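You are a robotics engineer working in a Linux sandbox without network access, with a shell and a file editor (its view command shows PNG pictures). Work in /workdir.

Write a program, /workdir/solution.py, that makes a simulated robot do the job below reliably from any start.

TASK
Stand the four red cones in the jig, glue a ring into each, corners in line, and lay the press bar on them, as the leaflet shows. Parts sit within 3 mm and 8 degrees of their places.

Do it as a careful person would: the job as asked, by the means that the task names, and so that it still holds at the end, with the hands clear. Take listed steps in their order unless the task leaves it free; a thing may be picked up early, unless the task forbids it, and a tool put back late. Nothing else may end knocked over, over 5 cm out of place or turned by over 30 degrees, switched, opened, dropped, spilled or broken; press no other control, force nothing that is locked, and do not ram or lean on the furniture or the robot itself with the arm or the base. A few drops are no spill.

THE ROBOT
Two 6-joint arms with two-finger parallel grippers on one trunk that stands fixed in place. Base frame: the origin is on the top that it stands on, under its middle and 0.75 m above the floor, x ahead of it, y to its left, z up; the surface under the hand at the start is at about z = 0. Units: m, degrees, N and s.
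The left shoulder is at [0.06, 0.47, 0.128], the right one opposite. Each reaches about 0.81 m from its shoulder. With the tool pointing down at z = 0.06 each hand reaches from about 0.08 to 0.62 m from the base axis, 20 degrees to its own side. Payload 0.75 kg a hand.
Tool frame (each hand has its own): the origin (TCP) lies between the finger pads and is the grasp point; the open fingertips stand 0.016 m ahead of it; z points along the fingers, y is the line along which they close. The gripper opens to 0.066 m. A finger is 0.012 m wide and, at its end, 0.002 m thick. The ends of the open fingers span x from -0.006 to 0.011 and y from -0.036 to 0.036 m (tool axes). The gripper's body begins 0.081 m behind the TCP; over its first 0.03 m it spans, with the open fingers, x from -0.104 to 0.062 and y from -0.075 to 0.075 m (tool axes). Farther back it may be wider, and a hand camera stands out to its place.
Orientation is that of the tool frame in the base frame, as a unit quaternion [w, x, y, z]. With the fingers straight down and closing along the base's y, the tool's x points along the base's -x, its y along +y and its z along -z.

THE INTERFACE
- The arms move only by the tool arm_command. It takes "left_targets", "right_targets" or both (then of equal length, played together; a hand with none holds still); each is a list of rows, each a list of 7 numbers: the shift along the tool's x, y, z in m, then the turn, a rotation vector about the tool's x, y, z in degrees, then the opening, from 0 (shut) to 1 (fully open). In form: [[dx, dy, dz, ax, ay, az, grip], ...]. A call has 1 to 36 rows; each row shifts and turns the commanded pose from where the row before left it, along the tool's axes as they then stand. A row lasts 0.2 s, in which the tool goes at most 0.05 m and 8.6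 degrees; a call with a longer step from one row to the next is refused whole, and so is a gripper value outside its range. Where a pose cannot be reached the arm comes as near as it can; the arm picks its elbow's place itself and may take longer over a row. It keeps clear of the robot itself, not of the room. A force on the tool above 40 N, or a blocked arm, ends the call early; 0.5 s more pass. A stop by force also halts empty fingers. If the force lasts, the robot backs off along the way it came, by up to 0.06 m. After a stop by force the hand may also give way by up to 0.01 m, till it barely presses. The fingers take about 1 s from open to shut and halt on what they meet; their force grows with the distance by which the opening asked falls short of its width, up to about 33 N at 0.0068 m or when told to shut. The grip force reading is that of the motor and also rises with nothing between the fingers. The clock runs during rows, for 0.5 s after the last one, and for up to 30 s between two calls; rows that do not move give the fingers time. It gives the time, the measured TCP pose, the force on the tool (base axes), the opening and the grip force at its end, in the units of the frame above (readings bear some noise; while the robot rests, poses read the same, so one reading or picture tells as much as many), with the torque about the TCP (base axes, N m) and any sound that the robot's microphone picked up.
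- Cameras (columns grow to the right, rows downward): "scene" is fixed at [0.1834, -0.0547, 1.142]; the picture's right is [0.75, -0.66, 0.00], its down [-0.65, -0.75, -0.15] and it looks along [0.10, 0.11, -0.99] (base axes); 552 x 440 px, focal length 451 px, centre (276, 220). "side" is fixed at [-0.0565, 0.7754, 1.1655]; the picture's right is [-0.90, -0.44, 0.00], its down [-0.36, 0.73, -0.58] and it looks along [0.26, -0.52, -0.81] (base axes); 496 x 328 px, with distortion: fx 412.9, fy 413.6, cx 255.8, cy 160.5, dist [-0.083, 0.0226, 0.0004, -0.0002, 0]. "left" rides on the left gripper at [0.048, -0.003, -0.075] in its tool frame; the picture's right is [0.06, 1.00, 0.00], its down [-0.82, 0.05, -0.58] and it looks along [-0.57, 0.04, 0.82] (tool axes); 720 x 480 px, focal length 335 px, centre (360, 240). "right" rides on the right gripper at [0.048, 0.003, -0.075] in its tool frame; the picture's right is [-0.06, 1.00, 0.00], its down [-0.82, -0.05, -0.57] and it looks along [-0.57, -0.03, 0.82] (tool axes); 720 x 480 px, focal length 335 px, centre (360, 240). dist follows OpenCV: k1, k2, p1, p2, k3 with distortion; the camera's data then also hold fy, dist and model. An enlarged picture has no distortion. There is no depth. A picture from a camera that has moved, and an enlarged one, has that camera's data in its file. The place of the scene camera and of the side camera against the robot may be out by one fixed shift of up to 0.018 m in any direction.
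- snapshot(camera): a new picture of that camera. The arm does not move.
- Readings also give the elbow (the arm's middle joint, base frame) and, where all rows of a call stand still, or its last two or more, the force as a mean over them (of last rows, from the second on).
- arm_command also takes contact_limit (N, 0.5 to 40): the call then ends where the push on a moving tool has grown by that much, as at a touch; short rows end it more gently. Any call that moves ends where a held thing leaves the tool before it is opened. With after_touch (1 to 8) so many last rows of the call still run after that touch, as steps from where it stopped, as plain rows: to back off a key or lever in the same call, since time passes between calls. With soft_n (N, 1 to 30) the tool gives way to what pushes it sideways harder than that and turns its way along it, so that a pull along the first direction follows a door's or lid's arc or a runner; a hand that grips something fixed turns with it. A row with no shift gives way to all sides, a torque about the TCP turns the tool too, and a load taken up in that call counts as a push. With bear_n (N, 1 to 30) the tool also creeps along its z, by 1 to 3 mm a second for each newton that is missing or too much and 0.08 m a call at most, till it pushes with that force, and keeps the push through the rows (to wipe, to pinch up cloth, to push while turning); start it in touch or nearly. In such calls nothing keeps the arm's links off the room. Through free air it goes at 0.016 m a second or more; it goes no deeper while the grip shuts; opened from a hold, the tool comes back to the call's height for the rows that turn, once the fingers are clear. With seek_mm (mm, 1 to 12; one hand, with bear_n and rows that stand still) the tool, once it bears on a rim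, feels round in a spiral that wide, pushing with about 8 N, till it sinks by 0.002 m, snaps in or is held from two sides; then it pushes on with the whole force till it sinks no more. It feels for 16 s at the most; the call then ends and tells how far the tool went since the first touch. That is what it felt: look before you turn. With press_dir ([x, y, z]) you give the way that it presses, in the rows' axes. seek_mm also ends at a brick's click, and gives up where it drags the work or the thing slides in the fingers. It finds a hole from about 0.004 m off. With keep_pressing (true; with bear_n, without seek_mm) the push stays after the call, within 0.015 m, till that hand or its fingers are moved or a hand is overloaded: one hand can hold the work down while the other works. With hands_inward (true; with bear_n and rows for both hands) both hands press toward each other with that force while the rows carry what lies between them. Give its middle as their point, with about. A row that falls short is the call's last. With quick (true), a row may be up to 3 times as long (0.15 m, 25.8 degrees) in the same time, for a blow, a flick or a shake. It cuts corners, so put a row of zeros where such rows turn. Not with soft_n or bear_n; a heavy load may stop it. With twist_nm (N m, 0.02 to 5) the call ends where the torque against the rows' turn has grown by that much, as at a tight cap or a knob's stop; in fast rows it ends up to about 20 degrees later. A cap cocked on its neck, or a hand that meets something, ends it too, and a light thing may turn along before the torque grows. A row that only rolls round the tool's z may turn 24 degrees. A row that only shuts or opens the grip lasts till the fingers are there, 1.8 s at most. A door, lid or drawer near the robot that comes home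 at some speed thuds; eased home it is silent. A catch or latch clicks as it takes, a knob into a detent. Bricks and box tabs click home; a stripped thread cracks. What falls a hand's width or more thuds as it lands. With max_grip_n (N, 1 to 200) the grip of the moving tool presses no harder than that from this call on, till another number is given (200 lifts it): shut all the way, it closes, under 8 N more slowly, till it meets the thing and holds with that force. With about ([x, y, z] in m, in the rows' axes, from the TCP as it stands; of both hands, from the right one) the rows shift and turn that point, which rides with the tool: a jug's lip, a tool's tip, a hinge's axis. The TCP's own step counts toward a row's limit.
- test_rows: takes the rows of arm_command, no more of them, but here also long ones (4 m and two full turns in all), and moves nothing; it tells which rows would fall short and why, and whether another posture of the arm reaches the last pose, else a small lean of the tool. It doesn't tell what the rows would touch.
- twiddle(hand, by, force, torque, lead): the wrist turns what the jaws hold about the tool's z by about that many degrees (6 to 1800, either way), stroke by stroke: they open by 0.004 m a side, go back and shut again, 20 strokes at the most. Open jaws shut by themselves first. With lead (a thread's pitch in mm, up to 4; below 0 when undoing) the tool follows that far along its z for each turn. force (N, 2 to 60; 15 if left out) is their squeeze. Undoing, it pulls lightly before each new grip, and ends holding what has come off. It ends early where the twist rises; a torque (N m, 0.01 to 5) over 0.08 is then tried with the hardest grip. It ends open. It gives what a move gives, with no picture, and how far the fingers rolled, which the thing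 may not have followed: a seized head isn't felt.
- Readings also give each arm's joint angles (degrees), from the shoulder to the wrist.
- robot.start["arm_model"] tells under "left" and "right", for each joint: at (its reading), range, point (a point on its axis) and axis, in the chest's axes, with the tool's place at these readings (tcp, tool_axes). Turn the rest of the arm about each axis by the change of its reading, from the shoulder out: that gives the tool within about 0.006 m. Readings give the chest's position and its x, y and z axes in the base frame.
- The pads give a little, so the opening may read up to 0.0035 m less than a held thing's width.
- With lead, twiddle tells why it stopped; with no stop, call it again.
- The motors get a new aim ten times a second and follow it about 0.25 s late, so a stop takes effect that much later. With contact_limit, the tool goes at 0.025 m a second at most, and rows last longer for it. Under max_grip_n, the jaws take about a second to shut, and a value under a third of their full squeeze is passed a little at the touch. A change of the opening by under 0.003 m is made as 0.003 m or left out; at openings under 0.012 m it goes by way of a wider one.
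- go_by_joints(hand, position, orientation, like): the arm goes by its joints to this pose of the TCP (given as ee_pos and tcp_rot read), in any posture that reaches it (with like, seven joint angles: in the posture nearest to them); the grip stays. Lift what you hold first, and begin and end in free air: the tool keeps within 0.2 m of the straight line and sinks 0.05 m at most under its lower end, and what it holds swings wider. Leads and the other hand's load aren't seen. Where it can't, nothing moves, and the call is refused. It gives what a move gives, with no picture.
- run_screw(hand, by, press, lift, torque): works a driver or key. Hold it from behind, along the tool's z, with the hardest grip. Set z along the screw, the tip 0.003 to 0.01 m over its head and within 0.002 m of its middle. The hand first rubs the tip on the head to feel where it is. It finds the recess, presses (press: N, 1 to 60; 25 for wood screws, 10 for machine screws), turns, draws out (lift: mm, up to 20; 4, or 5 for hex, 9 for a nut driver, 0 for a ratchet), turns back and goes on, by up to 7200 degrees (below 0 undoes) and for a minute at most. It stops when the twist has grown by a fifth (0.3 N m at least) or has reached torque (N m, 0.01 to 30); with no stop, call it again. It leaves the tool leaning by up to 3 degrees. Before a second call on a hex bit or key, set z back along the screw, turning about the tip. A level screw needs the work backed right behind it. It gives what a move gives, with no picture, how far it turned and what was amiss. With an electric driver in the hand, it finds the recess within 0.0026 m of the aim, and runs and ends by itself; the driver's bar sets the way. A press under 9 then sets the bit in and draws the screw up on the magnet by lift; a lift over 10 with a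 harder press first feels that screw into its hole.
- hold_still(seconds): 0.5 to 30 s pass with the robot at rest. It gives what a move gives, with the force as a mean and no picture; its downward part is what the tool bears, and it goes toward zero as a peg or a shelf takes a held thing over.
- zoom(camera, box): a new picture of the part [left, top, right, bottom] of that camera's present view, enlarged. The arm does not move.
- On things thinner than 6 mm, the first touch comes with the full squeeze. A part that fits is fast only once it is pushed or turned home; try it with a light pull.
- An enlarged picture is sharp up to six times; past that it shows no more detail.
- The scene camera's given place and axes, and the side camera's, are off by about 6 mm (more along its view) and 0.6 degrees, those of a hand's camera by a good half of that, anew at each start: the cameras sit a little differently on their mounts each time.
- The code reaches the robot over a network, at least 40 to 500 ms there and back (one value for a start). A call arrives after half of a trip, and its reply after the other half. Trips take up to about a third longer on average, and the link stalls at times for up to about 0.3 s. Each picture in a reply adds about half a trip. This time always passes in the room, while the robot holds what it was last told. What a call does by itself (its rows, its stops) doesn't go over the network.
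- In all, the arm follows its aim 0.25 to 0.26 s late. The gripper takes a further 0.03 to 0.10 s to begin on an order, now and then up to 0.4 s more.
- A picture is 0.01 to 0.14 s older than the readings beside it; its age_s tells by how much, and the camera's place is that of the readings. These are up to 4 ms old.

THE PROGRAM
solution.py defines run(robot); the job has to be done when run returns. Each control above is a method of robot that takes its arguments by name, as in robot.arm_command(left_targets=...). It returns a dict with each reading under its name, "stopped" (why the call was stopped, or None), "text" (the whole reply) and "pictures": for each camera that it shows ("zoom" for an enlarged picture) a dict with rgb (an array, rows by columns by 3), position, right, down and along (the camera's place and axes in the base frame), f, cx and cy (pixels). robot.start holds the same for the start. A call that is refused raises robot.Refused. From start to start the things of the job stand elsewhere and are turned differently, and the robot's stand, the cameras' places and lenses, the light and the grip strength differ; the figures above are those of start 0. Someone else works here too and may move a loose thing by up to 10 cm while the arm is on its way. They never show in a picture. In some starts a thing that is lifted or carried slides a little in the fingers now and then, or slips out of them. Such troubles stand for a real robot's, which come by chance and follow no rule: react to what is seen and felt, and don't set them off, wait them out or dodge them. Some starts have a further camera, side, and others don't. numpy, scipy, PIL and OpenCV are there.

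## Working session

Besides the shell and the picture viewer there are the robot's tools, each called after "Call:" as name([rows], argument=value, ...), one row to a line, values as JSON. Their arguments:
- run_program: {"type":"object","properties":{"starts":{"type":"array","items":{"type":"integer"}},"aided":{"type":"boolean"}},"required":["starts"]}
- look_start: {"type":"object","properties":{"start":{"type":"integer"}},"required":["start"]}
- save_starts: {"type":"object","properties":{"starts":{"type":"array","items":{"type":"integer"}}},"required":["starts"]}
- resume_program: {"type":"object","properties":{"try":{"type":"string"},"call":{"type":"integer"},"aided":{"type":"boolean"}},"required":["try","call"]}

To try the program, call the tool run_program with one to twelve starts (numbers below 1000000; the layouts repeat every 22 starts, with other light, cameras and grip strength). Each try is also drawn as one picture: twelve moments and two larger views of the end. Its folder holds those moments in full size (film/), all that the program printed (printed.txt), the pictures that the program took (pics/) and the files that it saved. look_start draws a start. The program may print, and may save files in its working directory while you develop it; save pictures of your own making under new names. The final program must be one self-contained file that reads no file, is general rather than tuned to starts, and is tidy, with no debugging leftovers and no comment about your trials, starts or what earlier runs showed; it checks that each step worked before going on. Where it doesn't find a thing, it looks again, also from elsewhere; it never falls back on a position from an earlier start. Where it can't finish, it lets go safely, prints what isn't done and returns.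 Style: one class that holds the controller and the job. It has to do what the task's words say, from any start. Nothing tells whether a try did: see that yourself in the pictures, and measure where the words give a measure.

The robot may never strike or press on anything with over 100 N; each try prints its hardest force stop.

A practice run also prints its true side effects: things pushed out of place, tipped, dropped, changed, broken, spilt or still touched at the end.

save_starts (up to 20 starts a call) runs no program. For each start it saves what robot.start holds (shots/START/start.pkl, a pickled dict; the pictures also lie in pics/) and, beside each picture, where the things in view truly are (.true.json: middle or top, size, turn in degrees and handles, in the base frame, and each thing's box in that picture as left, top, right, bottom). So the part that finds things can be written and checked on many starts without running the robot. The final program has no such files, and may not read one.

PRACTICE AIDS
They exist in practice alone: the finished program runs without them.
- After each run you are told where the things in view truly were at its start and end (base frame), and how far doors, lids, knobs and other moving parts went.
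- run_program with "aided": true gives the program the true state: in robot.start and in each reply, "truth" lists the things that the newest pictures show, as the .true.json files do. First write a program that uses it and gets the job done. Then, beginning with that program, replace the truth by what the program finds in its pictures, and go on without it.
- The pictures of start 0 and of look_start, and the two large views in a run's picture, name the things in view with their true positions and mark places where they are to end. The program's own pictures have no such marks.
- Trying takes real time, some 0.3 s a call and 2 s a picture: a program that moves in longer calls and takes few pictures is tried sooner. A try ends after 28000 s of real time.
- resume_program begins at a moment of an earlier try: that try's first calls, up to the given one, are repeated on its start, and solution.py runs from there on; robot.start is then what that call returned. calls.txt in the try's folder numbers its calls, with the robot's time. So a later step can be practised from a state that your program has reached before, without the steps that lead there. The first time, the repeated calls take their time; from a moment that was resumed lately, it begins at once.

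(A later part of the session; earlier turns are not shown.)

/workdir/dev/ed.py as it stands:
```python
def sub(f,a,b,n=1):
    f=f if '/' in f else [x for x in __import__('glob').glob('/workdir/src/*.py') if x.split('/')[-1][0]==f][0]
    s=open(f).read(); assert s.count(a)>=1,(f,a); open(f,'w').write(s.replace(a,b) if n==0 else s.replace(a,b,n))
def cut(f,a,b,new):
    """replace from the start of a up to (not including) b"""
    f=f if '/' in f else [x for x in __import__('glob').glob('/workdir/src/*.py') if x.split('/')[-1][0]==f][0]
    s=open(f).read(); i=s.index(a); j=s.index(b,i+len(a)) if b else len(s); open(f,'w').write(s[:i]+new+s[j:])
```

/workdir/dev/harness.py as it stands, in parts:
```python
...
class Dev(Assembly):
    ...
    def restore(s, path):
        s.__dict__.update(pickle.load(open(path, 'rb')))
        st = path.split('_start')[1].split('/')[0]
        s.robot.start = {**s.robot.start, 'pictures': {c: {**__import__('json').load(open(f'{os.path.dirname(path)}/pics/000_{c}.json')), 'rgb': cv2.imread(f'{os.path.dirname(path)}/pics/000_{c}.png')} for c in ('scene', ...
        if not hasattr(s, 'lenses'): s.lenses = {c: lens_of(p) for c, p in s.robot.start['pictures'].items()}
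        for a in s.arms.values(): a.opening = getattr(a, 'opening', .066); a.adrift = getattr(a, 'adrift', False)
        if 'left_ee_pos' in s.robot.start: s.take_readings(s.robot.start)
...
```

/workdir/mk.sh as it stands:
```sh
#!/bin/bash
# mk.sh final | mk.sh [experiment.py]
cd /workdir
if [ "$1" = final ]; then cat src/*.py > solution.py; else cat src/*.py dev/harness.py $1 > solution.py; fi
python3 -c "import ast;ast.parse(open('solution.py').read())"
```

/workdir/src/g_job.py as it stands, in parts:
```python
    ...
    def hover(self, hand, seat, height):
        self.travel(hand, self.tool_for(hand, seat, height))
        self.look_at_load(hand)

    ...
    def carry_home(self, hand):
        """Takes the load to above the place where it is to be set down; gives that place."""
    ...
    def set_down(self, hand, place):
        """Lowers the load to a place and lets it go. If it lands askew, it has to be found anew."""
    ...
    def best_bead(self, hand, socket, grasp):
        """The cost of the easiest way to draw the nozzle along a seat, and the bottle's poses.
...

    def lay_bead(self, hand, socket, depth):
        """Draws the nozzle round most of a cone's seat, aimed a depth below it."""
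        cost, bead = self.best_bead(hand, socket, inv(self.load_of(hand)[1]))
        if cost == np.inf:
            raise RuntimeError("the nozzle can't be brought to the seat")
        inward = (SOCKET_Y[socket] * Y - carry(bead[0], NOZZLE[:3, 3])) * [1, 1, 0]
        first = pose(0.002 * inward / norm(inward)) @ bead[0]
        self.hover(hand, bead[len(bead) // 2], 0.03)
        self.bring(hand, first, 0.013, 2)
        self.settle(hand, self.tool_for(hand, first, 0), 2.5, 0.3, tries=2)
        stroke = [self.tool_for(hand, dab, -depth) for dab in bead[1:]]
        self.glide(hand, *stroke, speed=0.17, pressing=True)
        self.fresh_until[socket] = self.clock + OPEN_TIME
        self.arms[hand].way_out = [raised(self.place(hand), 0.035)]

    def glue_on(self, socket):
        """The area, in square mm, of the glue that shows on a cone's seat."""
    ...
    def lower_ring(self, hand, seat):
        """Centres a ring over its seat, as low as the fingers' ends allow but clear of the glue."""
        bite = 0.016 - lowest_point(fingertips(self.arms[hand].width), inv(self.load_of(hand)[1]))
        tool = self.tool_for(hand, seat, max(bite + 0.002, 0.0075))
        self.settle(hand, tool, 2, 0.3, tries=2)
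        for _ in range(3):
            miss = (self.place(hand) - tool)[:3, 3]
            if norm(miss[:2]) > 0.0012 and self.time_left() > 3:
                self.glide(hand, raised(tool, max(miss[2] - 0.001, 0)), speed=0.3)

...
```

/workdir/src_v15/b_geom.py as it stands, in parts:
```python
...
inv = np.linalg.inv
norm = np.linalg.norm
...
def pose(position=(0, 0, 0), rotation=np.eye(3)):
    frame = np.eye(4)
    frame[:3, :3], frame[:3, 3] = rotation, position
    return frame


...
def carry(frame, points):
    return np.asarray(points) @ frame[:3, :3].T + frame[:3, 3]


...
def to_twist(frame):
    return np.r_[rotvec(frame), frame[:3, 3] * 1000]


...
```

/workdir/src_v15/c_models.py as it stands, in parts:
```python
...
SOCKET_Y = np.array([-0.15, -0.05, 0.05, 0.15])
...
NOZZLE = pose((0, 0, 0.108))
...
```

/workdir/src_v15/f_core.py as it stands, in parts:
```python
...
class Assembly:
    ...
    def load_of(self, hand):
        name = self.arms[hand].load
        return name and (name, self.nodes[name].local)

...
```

```bash
cd /workdir && python3 - <<'E'
exec(open('dev/ed.py').read())
sub('g', '''    def lay_bead(self, hand, socket, depth):
        """Draws the nozzle round most of a cone's seat, aimed a depth below it."""
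        cost, bead = self.best_bead(hand, socket, inv(self.load_of(hand)[1]))
        if cost == np.inf:
            raise RuntimeError("the nozzle can't be brought to the seat")
        inward = (SOCKET_Y[socket] * Y - carry(bead[0], NOZZLE[:3, 3])) * [1, 1, 0]
        first = pose(0.002 * inward / norm(inward)) @ bead[0]
        self.hover(hand, bead[len(bead) // 2], 0.03)
''', '''    def take_aim(self, hand, socket):
        """Plans a bead and takes the bottle above it; anew, if that slides in the fingers."""
        for _ in range(3):
            grasp = inv(self.load_of(hand)[1])
            cost, bead = self.best_bead(hand, socket, grasp)
            if cost == np.inf:
                raise RuntimeError("the nozzle can't be brought to the seat")
            self.hover(hand, bead[len(bead) // 2], 0.03)
            if norm(to_twist(grasp @ self.load_of(hand)[1])) < 8:
                break
        return bead

    def lay_bead(self, hand, socket, depth):
        """Draws the nozzle round most of a cone's seat, aimed a depth below it."""
        bead = self.take_aim(hand, socket)
        inward = (SOCKET_Y[socket] * Y - carry(bead[0], NOZZLE[:3, 3])) * [1, 1, 0]
        first = pose(0.002 * inward / norm(inward)) @ bead[0]
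''')
sub('g', 'max(bite + 0.002, 0.0075)', 'max(bite + 0.002, 0.0085)')
E
cat > dev/x118.py <<'E'
def main(job):
    job.restore('/workdir/runs/084_start118/cp_297_pick.pkl')
    hand, socket = 'right', 0
    job.lay_bead(hand, socket, 0.001)
    place = job.carry_home(hand)
    job.glue_on(socket)
    job.set_down(hand, place)
E
./mk.sh dev/x118.py; sed -n '295,300p' runs/084_start118/calls.txt | cut -c1-160
```

```text
295 572.7 s arm_command
296 574.0 s arm_command
297 574.2 s snapshot
298 584.3 s arm_command
299 584.5 s snapshot
300 585.9 s zoom
```

Call:
resume_program(try="084_start118", call=297)

```text
start 118: the program ran to its end; ended at 611 s after 16 calls; force stops 0; side effects: none; picture: runs/085_start118/film.png
truly, at the start (base frame, m): red cone middle [0.27, 0.284, 0.018], turned 95.0 degrees; cream ring middle [0.05, -0.282, 0.008], turned 156.0 degrees; red cone middle [0.27, 0.396, 0.018], turned 86.0 degrees; cream ring middle [0.186, -0.378, 0.008], turned 74.0 degrees; red cone middle [0.4, 0.286, 0.018], turned 84.0 degrees; cream ring middle [0.083, -0.131, 0.008], turned 151.0 degrees; red cone middle [0.4, 0.394, 0.018], turned 93.0 degrees; cream ring middle [0.522, -0.343, 0.008], turned 0.0 degrees; press bar middle [0.409, -0.02, 0.024], turned -99.0 degrees; gel glue bottle middle [0.364, -0.342, 0.054], turned -78.0 degrees
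truly, at the end (base frame, m): red cone middle [0.283, 0.12, 0.067], turned 90.0 degrees; cream ring middle [0.283, -0.079, 0.109], turned 30.0 degrees; red cone middle [0.283, -0.08, 0.067], turned -30.0 degrees; cream ring middle [0.186, -0.378, 0.008], turned 74.0 degrees; red cone middle [0.283, 0.02, 0.067], turned -30.0 degrees; cream ring middle [0.283, 0.02, 0.109], turned 90.0 degrees; red cone middle [0.283, -0.18, 0.067], turned -30.0 degrees; cream ring middle [0.283, 0.121, 0.109], turned -30.0 degrees; press bar middle [0.409, -0.02, 0.024], turned -99.0 degrees; gel glue bottle middle [0.363, -0.333, 0.054], turned -80.0 degrees; leaflet middle [0.614, -0.005, 0.133], turned -85.0 degrees
```

```bash
cd /workdir && ./lg 085_start118 200 | grep -v -E "creep|fit scene (cone|jig)"
```

```text
[0 574s] == lay_bead ['right', 0]
[0 574s] bead r s0 c156 az180 t25 h-0 cpu 1.7
[0 574s] route 93 gap 25 cpu 0.2
[1 582s] r q [87. 6. 130. -89. 85. -46.] dq [96.4 -13.9 5.7 -151.3 2.2 99.3] e [-0.14 0.5 0.75 0.1 0.11 -0.78] flip [-1 1 1 0 0 0] mm [0.6 -3.4 -5.6] w 18.4
[2 582s] MISS right camera cone 3
[2 582s] fit right bottle sh 0.83 n 197 odd 350 d [-0.6 17.3 -3.2 -5.8 -0.5 -5.9] local [-161. -4.5 77.5 46.7 -0.6 25.9] 
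[3 582s] fit scene bottle sh 0.67 n 62 odd 1 d [0.1 -0. -0.1 -2.1 -0.6 -1.9] local [-161. -4.5 77.5 46.8 -0.8 28.4] 
[3 582s] bead r s0 c374 az180 t45 h-0 cpu 3.6
[3 582s] route 12 gap 25 cpu 0.1
[4 589s] r q [83. 8. 129. -90. 81. -43.] dq [-3.5 1.9 -0.5 -1.1 -4.5 3.1] e [-0.12 0.2 0.26 -0.21 0.31 0.13] flip [0 0 -1 0 -1 0] mm [0.6 -1.6 -0.9] w 18.4
[5 589s] fit right bottle sh 0.86 n 203 odd 1 d [-0. 0.1 0. 0.3 -0.1 -0.3] local [-161.1 -4.5 77.4 47.2 -0.7 28.3] 
[6 589s] fit scene bottle sh 0.67 n 65 odd 0 d [0. -0. -0. -0.2 0.2 -0.2] local [-161.1 -4.5 77.4 47.2 -0.8 28.5] 
[7 592s] r q [76. 12. 127. -96. 76. -40.] dq [-7. 4.5 -2.5 -5.8 -4.8 2.6] e [-0.07 -0.33 0.17 -0.24 -0.13 0.13] flip [0 0 0 0 0 0] mm [0.2 -0.3 1.6] w 18.4
[7 592s] AT bottle [13.44 22.87 10.09] rot [3.97 -135.04 -1.72] miss 1.8 F [-1.6, -5.7, 1.2]
[8 592s] fit right bottle sh 0.84 n 197 odd 1 d [-0. 0.1 -0. 0.2 -0. -0.1] local [-161.1 -4.6 77.3 47.4 -0.7 28.4] 
[9 592s] fit scene bottle sh 0.78 n 72 odd 1 d [-0.3 -0. -0.1 0.5 0.2 0.9] local [-161.1 -4.6 77.3 47.3 -0.7 28.] 
[10 595s] r q [76. 15. 127. -97. 76. -38.] dq [-0.2 2.4 0.3 -0.7 0.3 2.3] e [-0.01 -0.07 -0.45 0.28 -0.09 -0.19] flip [0 0 1 0 1 0] mm [0.4 1.4 1.5] w 18.4
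[10 595s] AT bottle [13.67 24.71 -2.85] rot [3.63 -134.85 -2.] miss 2.3 F [-0.4, -0.7, 4.3]
[11 599s] r q [82. 9. 137. -93. 81. -34.] dq [6.4 -5.6 10.4 4.1 4.2 4.2] e [0.07 0.02 -0.57 0.14 -0.01 0.09] flip [0 -1 0 0 -1 0] mm [-0. 2.6 1.5] w 18.4
[11 599s] AT bottle [-27.54 -12.94 -3.83] rot [3.89 -134.94 -2.24] miss 3.4 F [0.9, 4.2, -3.6]
[11 599s] rest right bottle c0 [-0. -0. -4. -7. 0. 1.] cpu 0.0
[11 599s] route 84 gap 25 cpu 0.2
[12 605s] r q [-2. 8. 123. 54. 71. -131.] dq [-85.1 -0.4 -12. 146.1 -8.8 -98.1] e [0.38 -0.4 -1.29 0.05 -0.33 0.86] flip [0 1 0 1 0 -1] mm [7.8 1.4 5.9] w 18.4
[13 605s] fit right jig sh 0.88 n 97 odd 0 d [-0.2 -0.1 -0. -0.2 -0.1 -1.6] local 
[13 605s] fit right bottle sh 0.68 n 159 odd 4 d [-0.2 0.6 0.5 -0.5 -0.1 0.1] local [-161.9 -4.1 76.6 47. -0.7 28.3] 
[13 605s] rest right bottle c0 [-0. -0. -3. -7. 0. 1.] cpu 0.0
[14 605s] GLUE 0 area 441 pic 14
[14 605s] == set_down ['right']
[15 610s] r q [-2. 12. 127. 55. 68. -137.] dq [0. 4.5 3. 1.4 -4. -5.6] e [-0.15 -0.4 0.24 0.41 0.22 -0.17] flip [0 0 0 0 0 0] mm [-0.3 0.2 2.5] w 18.0
[15 610s] AT bottle [79.91 -154.73 -6.05] rot [0.35 0.02 -83.37] miss 2.8 F [1.2, -0.4, 3.8]
[16 611s] grip right 0.066 {} 0.0656 0.1
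[16 611s] END cpu 12.617919848
```

```bash
cd /workdir && rm -rf src_v16 && cp -r src src_v16 && ./mk.sh final && wc -l solution.py && awk 'length>100' solution.py | wc -l && python3 - <<'E'
import ast, re
src = open('/workdir/solution.py').read()
tree = ast.parse(src)
defs = [n.name for n in ast.walk(tree) if isinstance(n, (ast.FunctionDef, ast.ClassDef))]
tops = [t.id for n in tree.body if isinstance(n, ast.Assign) for x in n.targets for t in ast.walk(x) if isinstance(t, ast.Name)]
imps = [(a.asname or a.name) for n in tree.body if isinstance(n, (ast.Import, ast.ImportFrom)) for a in n.names]
print('unused:', [d for d in defs + tops + imps if len(re.findall(r'\b' + d + r'\b', src)) < 2])
print('classes:', [n.name for n in tree.body if isinstance(n, ast.ClassDef)])
print('io:', re.findall(r'\b(?:open|imread|imwrite|pickle|truth|load)\(', src), 'prints:', re.findall(r'print\(.*', src))
print('words:', re.findall(r'(?i).*\b(?:trial|start \d|run \d|debug|todo)\b.*', src))
E
md5sum solution.py
```

```text
2136 solution.py
0
unused: ['__init__']
classes: ['Assembly']
io: [] prints: ['print("Trouble:", trouble)', 'print("Not done:", text)', 'print("Not done:", fault)']
words: ['        for trial in range(900):', '            if best.clear or trial >= 100 and not best.touches:']
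856c4d4d270ddec3a87228d4e213fbb5  solution.py
```

Call:
run_program(starts=[128,129,130,131,132,133,134,135,136,137,138,139])

```text
start 128: the program ran to its end; ended at 735 s after 333 calls; force stops 0; side effects: none; picture: runs/086_start128/film.png
truly, at the start (base frame, m): red cone middle [0.17, 0.234, 0.018], turned 95.0 degrees; cream ring middle [0.266, -0.38, 0.008], turned 164.0 degrees; red cone middle [0.17, 0.346, 0.018], turned 86.0 degrees; cream ring middle [0.182, -0.615, 0.008], turned 75.0 degrees; red cone middle [0.3, 0.236, 0.018], turned 84.0 degrees; cream ring middle [0.073, -0.135, 0.008], turned -108.0 degrees; red cone middle [0.3, 0.344, 0.018], turned 93.0 degrees; cream ring middle [0.014, -0.328, 0.008], turned -163.0 degrees; press bar middle [0.314, -0.072, 0.024], turned -92.0 degrees; gel glue bottle middle [0.337, -0.369, 0.054], turned -99.0 degrees; leaflet middle [0.503, -0.162, 0.133], turned -96.0 degrees
truly, at the end (base frame, m): red cone middle [0.183, -0.03, 0.067], turned -29.0 degrees; cream ring middle [0.183, 0.07, 0.109], turned -151.0 degrees; red cone middle [0.183, 0.07, 0.067], turned -90.0 degrees; cream ring middle [0.183, -0.03, 0.109], turned 91.0 degrees; red cone middle [0.183, -0.13, 0.067], turned 30.0 degrees; cream ring middle [0.183, -0.13, 0.109], turned 150.0 degrees; red cone middle [0.183, -0.23, 0.067], turned -30.0 degrees; cream ring middle [0.182, -0.229, 0.109], turned 150.0 degrees; press bar middle [0.183, -0.08, 0.142], turned -90.0 degrees; gel glue bottle middle [0.339, -0.369, 0.054], turned -101.0 degrees; brown roof middle [0.223, 0.706, 0.05], turned -60.0 degrees

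start 129: the program ran to its end; ended at 629 s after 344 calls; force stops 0; side effects: none; picture: runs/086_start129/film.png
truly, at the start (base frame, m): red cone middle [0.27, 0.284, 0.018], turned 95.0 degrees; cream ring middle [0.1, -0.276, 0.008], turned -127.0 degrees; red cone middle [0.27, 0.396, 0.018], turned 86.0 degrees; cream ring middle [0.113, -0.034, 0.008], turned 179.0 degrees; red cone middle [0.4, 0.286, 0.018], turned 84.0 degrees; cream ring middle [0.571, -0.301, 0.008], turned -8.0 degrees; red cone middle [0.4, 0.394, 0.018], turned 93.0 degrees; cream ring middle [0.414, -0.491, 0.008], turned 25.0 degrees; press bar middle [0.406, -0.03, 0.024], turned -96.0 degrees; gel glue bottle middle [0.363, -0.322, 0.054], turned -107.0 degrees
truly, at the end (base frame, m): red cone middle [0.283, 0.12, 0.067], turned 90.0 degrees; cream ring middle [0.283, 0.12, 0.109], turned 148.0 degrees; red cone middle [0.283, -0.08, 0.067], turned -30.0 degrees; cream ring middle [0.283, -0.08, 0.109], turned 150.0 degrees; red cone middle [0.283, 0.02, 0.067], turned -30.0 degrees; cream ring middle [0.282, -0.18, 0.109], turned 30.0 degrees; red cone middle [0.283, -0.18, 0.067], turned -30.0 degrees; cream ring middle [0.283, 0.02, 0.109], turned 30.0 degrees; press bar middle [0.283, -0.029, 0.141], turned -90.0 degrees; gel glue bottle middle [0.364, -0.32, 0.054], turned -109.0 degrees

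start 130: the program ran to its end; ended at 597 s after 347 calls; force stops 0; side effects: none; picture: runs/086_start130/film.png
truly, at the start (base frame, m): red cone middle [0.27, 0.284, 0.018], turned 95.0 degrees; cream ring middle [0.163, -0.332, 0.008], turned 128.0 degrees; red cone middle [0.27, 0.396, 0.018], turned 86.0 degrees; cream ring middle [0.11, -0.081, 0.008], turned 0.0 degrees; red cone middle [0.4, 0.286, 0.018], turned 84.0 degrees; cream ring middle [0.275, -0.361, 0.008], turned -117.0 degrees; red cone middle [0.4, 0.394, 0.018], turned 93.0 degrees; cream ring middle [0.376, -0.445, 0.008], turned 167.0 degrees; press bar middle [0.388, -0.006, 0.024], turned -86.0 degrees; gel glue bottle middle [0.444, -0.339, 0.054], turned -67.0 degrees
truly, at the end (base frame, m): red cone middle [0.283, 0.12, 0.067], turned 90.0 degrees; cream ring middle [0.283, -0.181, 0.109], turned 29.0 degrees; red cone middle [0.283, -0.08, 0.067], turned -30.0 degrees; cream ring middle [0.283, -0.08, 0.109], turned -30.0 degrees; red cone middle [0.283, 0.02, 0.067], turned -30.0 degrees; cream ring middle [0.283, 0.02, 0.109], turned -150.0 degrees; red cone middle [0.283, -0.18, 0.067], turned -30.0 degrees; cream ring middle [0.282, 0.119, 0.109], turned 150.0 degrees; press bar middle [0.283, -0.031, 0.141], turned -90.0 degrees; gel glue bottle middle [0.447, -0.342, 0.054], turned -67.0 degrees

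start 131: the program ran to its end; ended at 596 s after 339 calls; force stops 0; side effects: none; picture: runs/086_start131/film.png
truly, at the start (base frame, m): red cone middle [0.27, 0.234, 0.018], turned 95.0 degrees; cream ring middle [0.193, -0.238, 0.008], turned -85.0 degrees; red cone middle [0.27, 0.346, 0.018], turned 86.0 degrees; cream ring middle [0.298, -0.4, 0.008], turned -38.0 degrees; red cone middle [0.4, 0.236, 0.018], turned 84.0 degrees; cream ring middle [0.169, 0.006, 0.008], turned -128.0 degrees; red cone middle [0.4, 0.344, 0.018], turned 93.0 degrees; cream ring middle [0.198, -0.402, 0.008], turned 180.0 degrees; press bar middle [0.403, -0.068, 0.024], turned -91.0 degrees; gel glue bottle middle [0.483, -0.335, 0.054], turned -94.0 degrees
truly, at the end (base frame, m): red cone middle [0.283, 0.07, 0.067], turned 90.0 degrees; cream ring middle [0.283, -0.23, 0.109], turned -150.0 degrees; red cone middle [0.283, -0.03, 0.067], turned -30.0 degrees; cream ring middle [0.283, 0.07, 0.109], turned -30.0 degrees; red cone middle [0.283, -0.13, 0.067], turned -30.0 degrees; cream ring middle [0.283, -0.03, 0.109], turned 150.0 degrees; red cone middle [0.283, -0.23, 0.067], turned 30.0 degrees; cream ring middle [0.283, -0.13, 0.109], turned -90.0 degrees; press bar middle [0.283, -0.081, 0.141], turned -90.0 degrees; brown roof middle [0.323, 0.706, 0.05], turned -60.0 degrees; gel glue bottle middle [0.486, -0.334, 0.054], turned -94.0 degrees

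start 132: the program ran to its end; ended at 638 s after 342 calls; force stops 0; side effects: none; picture: runs/086_start132/film.png
truly, at the start (base frame, m): red cone middle [0.27, 0.284, 0.018], turned 95.0 degrees; cream ring middle [0.182, -0.262, 0.008], turned 92.0 degrees; red cone middle [0.27, 0.396, 0.018], turned 86.0 degrees; cream ring middle [0.185, -0.372, 0.008], turned -83.0 degrees; red cone middle [0.4, 0.286, 0.018], turned 84.0 degrees; cream ring middle [0.506, -0.364, 0.008], turned 15.0 degrees; red cone middle [0.4, 0.394, 0.018], turned 93.0 degrees; cream ring middle [0.386, -0.395, 0.008], turned 18.0 degrees; press bar middle [0.405, -0.015, 0.024], turned -93.0 degrees; gel glue bottle middle [0.354, -0.291, 0.054], turned -110.0 degrees; brown roof middle [0.323, 0.756, 0.05], turned -60.0 degrees
truly, at the end (base frame, m): red cone middle [0.283, 0.12, 0.067], turned 90.0 degrees; cream ring middle [0.283, -0.08, 0.109], turned 30.0 degrees; red cone middle [0.283, -0.08, 0.067], turned -30.0 degrees; cream ring middle [0.283, -0.18, 0.109], turned -30.0 degrees; red cone middle [0.283, 0.02, 0.067], turned -30.0 degrees; cream ring middle [0.283, 0.12, 0.109], turned 30.0 degrees; red cone middle [0.283, -0.18, 0.067], turned -30.0 degrees; cream ring middle [0.283, 0.02, 0.109], turned 30.0 degrees; press bar middle [0.283, -0.03, 0.141], turned -90.0 degrees; gel glue bottle middle [0.355, -0.293, 0.054], turned -111.0 degrees

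start 133: the program ran to its end; ended at 561 s after 322 calls; force stops 0; side effects: none; picture: runs/086_start133/film.png
truly, at the start (base frame, m): red cone middle [0.27, 0.234, 0.018], turned 95.0 degrees; cream ring middle [0.316, -0.388, 0.008], turned -51.0 degrees; red cone middle [0.27, 0.346, 0.018], turned 86.0 degrees; cream ring middle [0.214, -0.401, 0.008], turned 120.0 degrees; red cone middle [0.4, 0.236, 0.018], turned 84.0 degrees; cream ring middle [0.147, -0.124, 0.008], turned 174.0 degrees; red cone middle [0.4, 0.344, 0.018], turned 93.0 degrees; cream ring middle [0.514, -0.376, 0.008], turned -126.0 degrees; press bar middle [0.41, -0.066, 0.024], turned -95.0 degrees; gel glue bottle middle [0.389, -0.347, 0.054], turned -95.0 degrees; brown roof middle [0.323, 0.706, 0.05], turned -60.0 degrees; grey battlement middle [0.228, 0.725, 0.029], turned -90.0 degrees
truly, at the end (base frame, m): red cone middle [0.283, 0.07, 0.067], turned 90.0 degrees; cream ring middle [0.283, 0.07, 0.109], turned -29.0 degrees; red cone middle [0.283, -0.03, 0.067], turned -30.0 degrees; cream ring middle [0.282, -0.23, 0.109], turned -150.0 degrees; red cone middle [0.283, -0.13, 0.067], turned -30.0 degrees; cream ring middle [0.282, -0.13, 0.109], turned 90.0 degrees; red cone middle [0.283, -0.23, 0.067], turned 30.0 degrees; cream ring middle [0.284, -0.029, 0.109], turned -90.0 degrees; press bar middle [0.283, -0.079, 0.141], turned -90.0 degrees; gel glue bottle middle [0.391, -0.347, 0.054], turned -96.0 degrees; brown roof middle [0.323, 0.706, 0.05], turned -60.0 degrees; grey battlement middle [0.228, 0.725, 0.029], turned -90.0 degrees

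start 134: the program ran to its end; ended at 760 s after 338 calls; force stops 0; side effects: none; picture: runs/086_start134/film.png
truly, at the start (base frame, m): red cone middle [0.27, 0.284, 0.018], turned 95.0 degrees; cream ring middle [0.206, -0.421, 0.008], turned 2.0 degrees; red cone middle [0.27, 0.396, 0.018], turned 86.0 degrees; cream ring middle [0.283, -0.504, 0.008], turned 176.0 degrees; red cone middle [0.4, 0.286, 0.018], turned 84.0 degrees; cream ring middle [0.14, -0.294, 0.008], turned -39.0 degrees; red cone middle [0.4, 0.394, 0.018], turned 93.0 degrees; cream ring middle [0.308, -0.352, 0.008], turned -145.0 degrees; press bar middle [0.404, -0.023, 0.024], turned 90.0 degrees; gel glue bottle middle [0.435, -0.333, 0.054], turned -107.0 degrees
truly, at the end (base frame, m): red cone middle [0.283, 0.12, 0.067], turned 90.0 degrees; cream ring middle [0.283, -0.18, 0.109], turned 91.0 degrees; red cone middle [0.283, -0.08, 0.067], turned -30.0 degrees; cream ring middle [0.283, 0.02, 0.109], turned -149.0 degrees; red cone middle [0.283, 0.02, 0.067], turned -30.0 degrees; cream ring middle [0.283, -0.078, 0.109], turned -90.0 degrees; red cone middle [0.283, -0.18, 0.067], turned -30.0 degrees; cream ring middle [0.283, 0.121, 0.109], turned -149.0 degrees; press bar middle [0.284, -0.029, 0.142], turned 90.0 degrees; gel glue bottle middle [0.437, -0.333, 0.054], turned -107.0 degrees

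start 135: the program ran to its end; ended at 657 s after 341 calls; force stops 0; side effects: none; picture: runs/086_start135/film.png
truly, at the start (base frame, m): red cone middle [0.27, 0.284, 0.018], turned 95.0 degrees; cream ring middle [0.262, -0.551, 0.008], turned -120.0 degrees; red cone middle [0.27, 0.396, 0.018], turned 86.0 degrees; cream ring middle [0.092, -0.165, 0.008], turned 15.0 degrees; red cone middle [0.4, 0.286, 0.018], turned 84.0 degrees; cream ring middle [0.392, -0.394, 0.008], turned 175.0 degrees; red cone middle [0.4, 0.394, 0.018], turned 93.0 degrees; cream ring middle [0.23, -0.387, 0.008], turned -62.0 degrees; press bar middle [0.378, -0.034, 0.024], turned -90.0 degrees; gel glue bottle middle [0.35, -0.31, 0.054], turned -92.0 degrees
truly, at the end (base frame, m): red cone middle [0.283, 0.12, 0.067], turned 90.0 degrees; cream ring middle [0.283, -0.08, 0.109], turned -90.0 degrees; red cone middle [0.283, 0.02, 0.067], turned -30.0 degrees; cream ring middle [0.283, 0.02, 0.109], turned -30.0 degrees; red cone middle [0.283, -0.08, 0.067], turned -30.0 degrees; cream ring middle [0.283, 0.12, 0.109], turned 150.0 degrees; red cone middle [0.283, -0.18, 0.067], turned 30.0 degrees; cream ring middle [0.283, -0.18, 0.109], turned -30.0 degrees; press bar middle [0.284, -0.031, 0.141], turned -90.0 degrees; gel glue bottle middle [0.354, -0.312, 0.054], turned -91.0 degrees

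start 136: the program ran to its end; ended at 813 s after 399 calls; force stops 0; side effects: none; picture: runs/086_start136/film.png
truly, at the start (base frame, m): red cone middle [0.27, 0.284, 0.018], turned 95.0 degrees; cream ring middle [0.13, -0.001, 0.008], turned -94.0 degrees; red cone middle [0.27, 0.396, 0.018], turned 86.0 degrees; cream ring middle [0.151, -0.349, 0.008], turned 12.0 degrees; red cone middle [0.4, 0.286, 0.018], turned 84.0 degrees; cream ring middle [0.25, -0.361, 0.008], turned 41.0 degrees; red cone middle [0.4, 0.394, 0.018], turned 93.0 degrees; cream ring middle [0.337, -0.492, 0.008], turned 22.0 degrees; press bar middle [0.412, -0.024, 0.024], turned -96.0 degrees; gel glue bottle middle [0.447, -0.332, 0.054], turned -122.0 degrees
truly, at the end (base frame, m): red cone middle [0.283, 0.12, 0.067], turned 90.0 degrees; cream ring middle [0.283, -0.08, 0.109], turned -150.0 degrees; red cone middle [0.283, -0.08, 0.067], turned -30.0 degrees; cream ring middle [0.283, -0.18, 0.109], turned 30.0 degrees; red cone middle [0.283, 0.02, 0.067], turned -30.0 degrees; cream ring middle [0.283, 0.02, 0.109], turned 29.0 degrees; red cone middle [0.283, -0.18, 0.067], turned -30.0 degrees; cream ring middle [0.283, 0.12, 0.109], turned 89.0 degrees; press bar middle [0.283, -0.031, 0.141], turned -90.0 degrees; gel glue bottle middle [0.45, -0.333, 0.054], turned -125.0 degrees
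Trouble: the cone 4 slipped out of the fingers
Trouble: the bottle slipped out of the fingers

start 137: the program ran to its end; ended at 578 s after 339 calls; force stops 0; side effects: none; picture: runs/086_start137/film.png
truly, at the start (base frame, m): red cone middle [0.27, 0.284, 0.018], turned 95.0 degrees; cream ring middle [0.442, -0.372, 0.008], turned -110.0 degrees; red cone middle [0.27, 0.396, 0.018], turned 86.0 degrees; cream ring middle [0.137, -0.335, 0.008], turned 98.0 degrees; red cone middle [0.4, 0.286, 0.018], turned 84.0 degrees; cream ring middle [0.255, -0.361, 0.008], turned -62.0 degrees; red cone middle [0.4, 0.394, 0.018], turned 93.0 degrees; cream ring middle [0.35, -0.548, 0.008], turned -20.0 degrees; press bar middle [0.421, -0.013, 0.024], turned -90.0 degrees; gel glue bottle middle [0.4, -0.274, 0.054], turned -92.0 degrees
truly, at the end (base frame, m): red cone middle [0.283, 0.12, 0.067], turned 90.0 degrees; cream ring middle [0.283, 0.12, 0.109], turned -90.0 degrees; red cone middle [0.283, -0.08, 0.067], turned -30.0 degrees; cream ring middle [0.283, -0.18, 0.109], turned 150.0 degrees; red cone middle [0.283, 0.02, 0.067], turned -30.0 degrees; cream ring middle [0.283, 0.02, 0.109], turned -90.0 degrees; red cone middle [0.283, -0.18, 0.067], turned -30.0 degrees; cream ring middle [0.283, -0.08, 0.109], turned 30.0 degrees; press bar middle [0.284, -0.03, 0.141], turned -90.0 degrees; gel glue bottle middle [0.402, -0.273, 0.054], turned -91.0 degrees

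start 138: the program ran to its end; ended at 612 s after 340 calls; force stops 0; side effects: none; picture: runs/086_start138/film.png
truly, at the start (base frame, m): red cone middle [0.27, 0.234, 0.018], turned 95.0 degrees; cream ring middle [0.082, -0.274, 0.008], turned -137.0 degrees; red cone middle [0.27, 0.346, 0.018], turned 86.0 degrees; cream ring middle [0.525, -0.454, 0.008], turned 98.0 degrees; red cone middle [0.4, 0.236, 0.018], turned 84.0 degrees; cream ring middle [0.346, -0.396, 0.008], turned 36.0 degrees; red cone middle [0.4, 0.344, 0.018], turned 93.0 degrees; cream ring middle [0.182, -0.186, 0.008], turned -79.0 degrees; press bar middle [0.428, -0.056, 0.024], turned -94.0 degrees; brown roof middle [0.323, 0.706, 0.05], turned -60.0 degrees; grey battlement middle [0.228, 0.725, 0.029], turned -90.0 degrees; gel glue bottle middle [0.538, -0.293, 0.054], turned -105.0 degrees; brown roof middle [0.323, 0.818, 0.05], turned -60.0 degrees
truly, at the end (base frame, m): red cone middle [0.283, -0.03, 0.067], turned -30.0 degrees; cream ring middle [0.283, -0.13, 0.109], turned -149.0 degrees; red cone middle [0.283, -0.13, 0.067], turned -30.0 degrees; cream ring middle [0.282, 0.07, 0.109], turned 151.0 degrees; red cone middle [0.283, 0.07, 0.067], turned 90.0 degrees; cream ring middle [0.283, -0.03, 0.109], turned 90.0 degrees; red cone middle [0.283, -0.23, 0.067], turned 30.0 degrees; cream ring middle [0.284, -0.23, 0.109], turned -150.0 degrees; press bar middle [0.283, -0.081, 0.141], turned -90.0 degrees; brown roof middle [0.323, 0.706, 0.05], turned -60.0 degrees; grey battlement middle [0.228, 0.725, 0.029], turned -90.0 degrees

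start 139: the program ran to its end; ended at 594 s after 342 calls; force stops 0; side effects: none; picture: runs/086_start139/film.png
truly, at the start (base frame, m): red cone middle [0.22, 0.284, 0.018], turned 95.0 degrees; cream ring middle [0.48, -0.334, 0.008], turned -136.0 degrees; red cone middle [0.22, 0.396, 0.018], turned 86.0 degrees; cream ring middle [0.364, -0.354, 0.008], turned 49.0 degrees; red cone middle [0.35, 0.286, 0.018], turned 84.0 degrees; cream ring middle [0.163, -0.356, 0.008], turned -71.0 degrees; red cone middle [0.35, 0.394, 0.018], turned 93.0 degrees; cream ring middle [0.081, -0.122, 0.008], turned 34.0 degrees; press bar middle [0.347, -0.03, 0.024], turned -87.0 degrees; gel glue bottle middle [0.466, -0.22, 0.054], turned -53.0 degrees
truly, at the end (base frame, m): red cone middle [0.233, 0.12, 0.067], turned 90.0 degrees; cream ring middle [0.233, -0.079, 0.109], turned -30.0 degrees; red cone middle [0.233, -0.08, 0.067], turned -30.0 degrees; cream ring middle [0.233, 0.12, 0.109], turned -151.0 degrees; red cone middle [0.233, 0.02, 0.067], turned -30.0 degrees; cream ring middle [0.233, -0.18, 0.109], turned -31.0 degrees; red cone middle [0.233, -0.18, 0.067], turned -30.0 degrees; cream ring middle [0.233, 0.02, 0.109], turned 90.0 degrees; press bar middle [0.234, -0.03, 0.142], turned -90.0 degrees
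```

View /workdir/runs/086_start136/film.png

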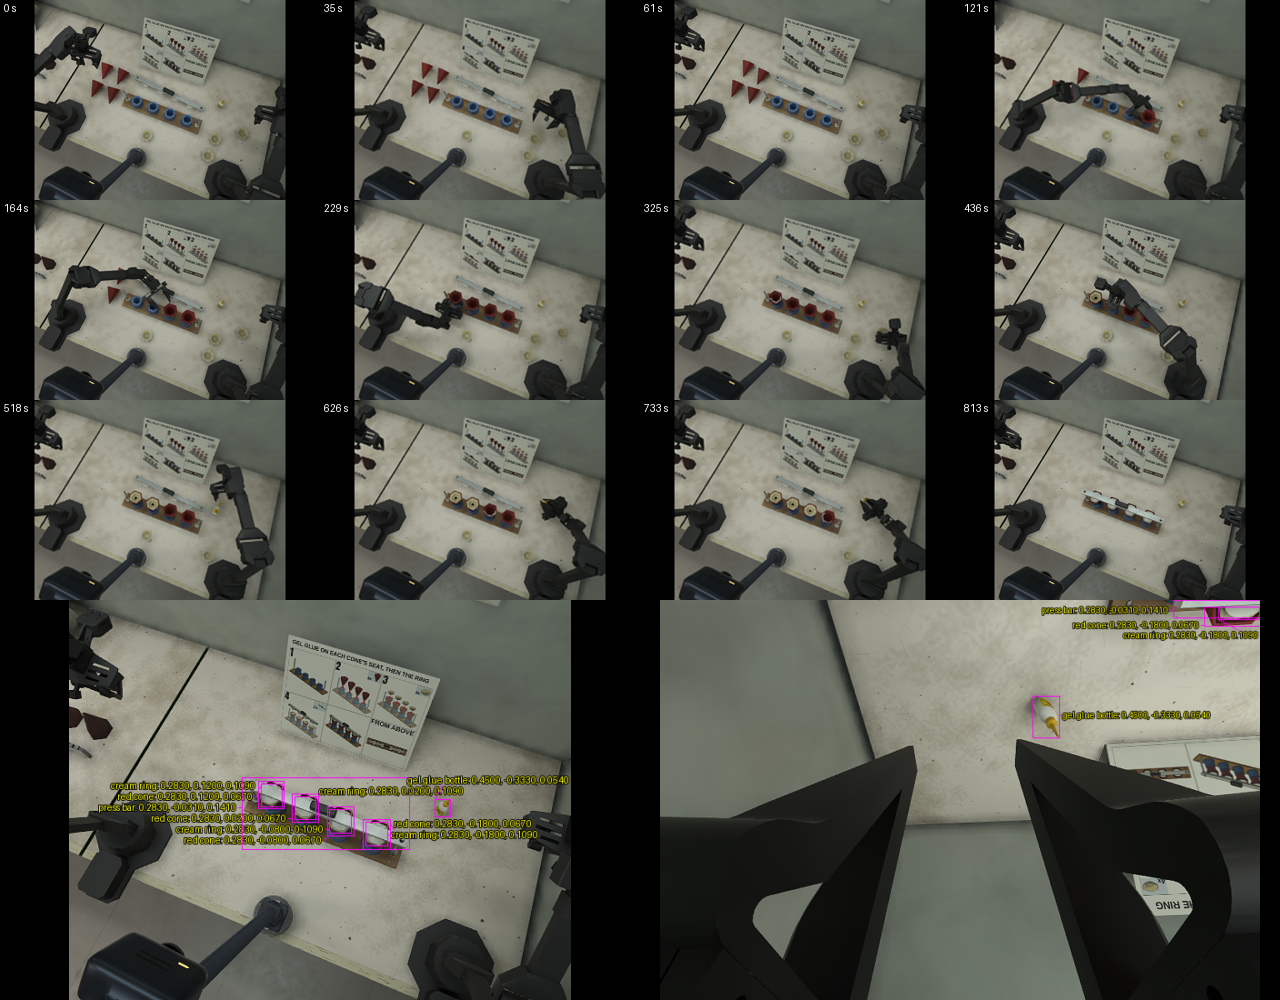

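View /workdir/runs/086_start138/film.png

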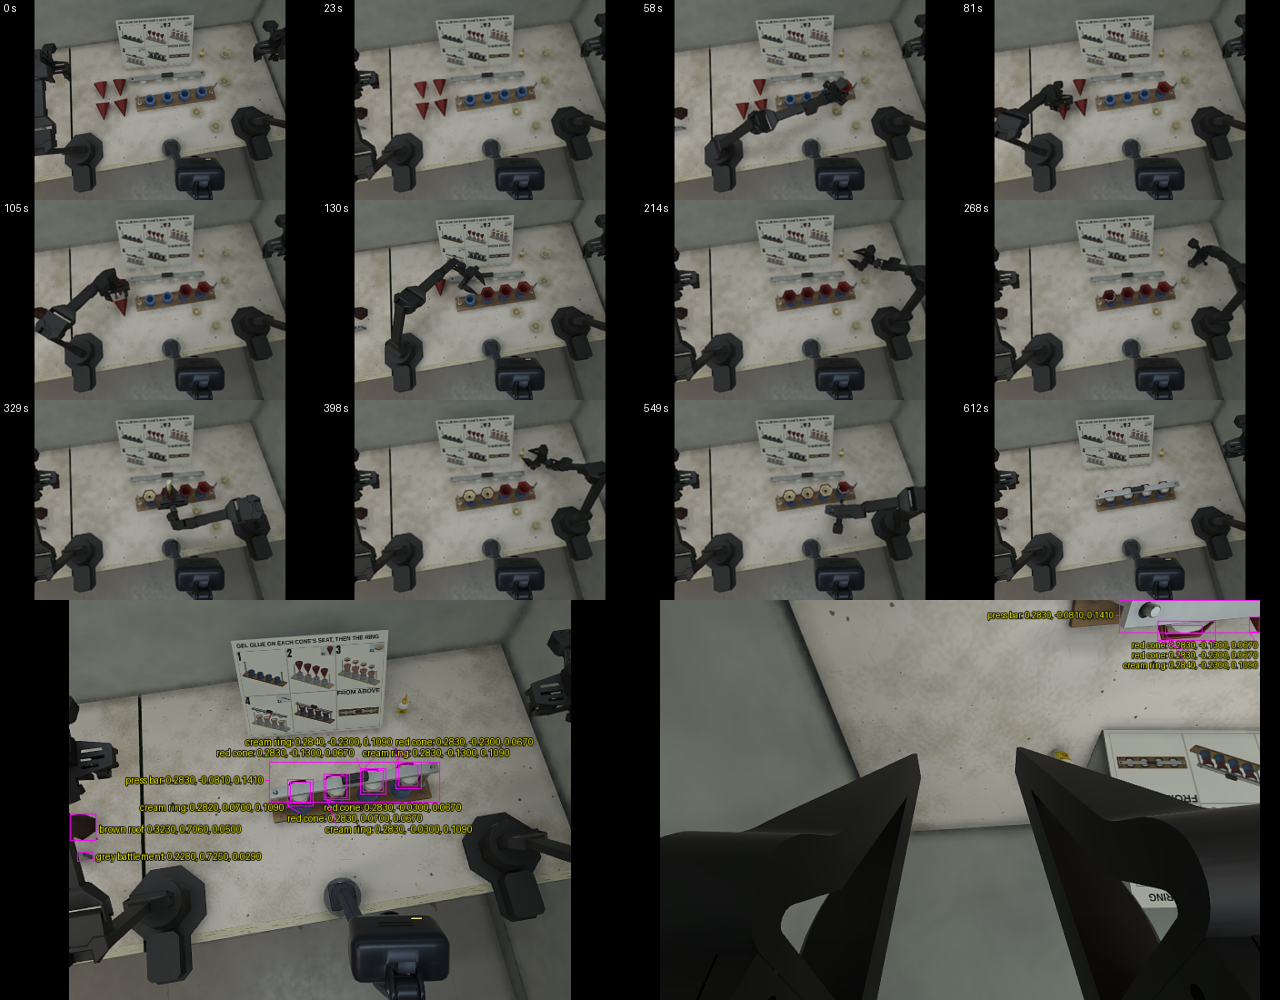

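```bash
cd /workdir; for d in runs/086_start*; do echo $d $(cat $d/printed.txt | tr '\n' ';'); done
```

```text
runs/086_start128
runs/086_start129
runs/086_start130
runs/086_start131
runs/086_start132
runs/086_start133
runs/086_start134
runs/086_start135
runs/086_start136 Trouble: the cone 4 slipped out of the fingers;Trouble: the bottle slipped out of the fingers;
runs/086_start137
runs/086_start138
runs/086_start139
```

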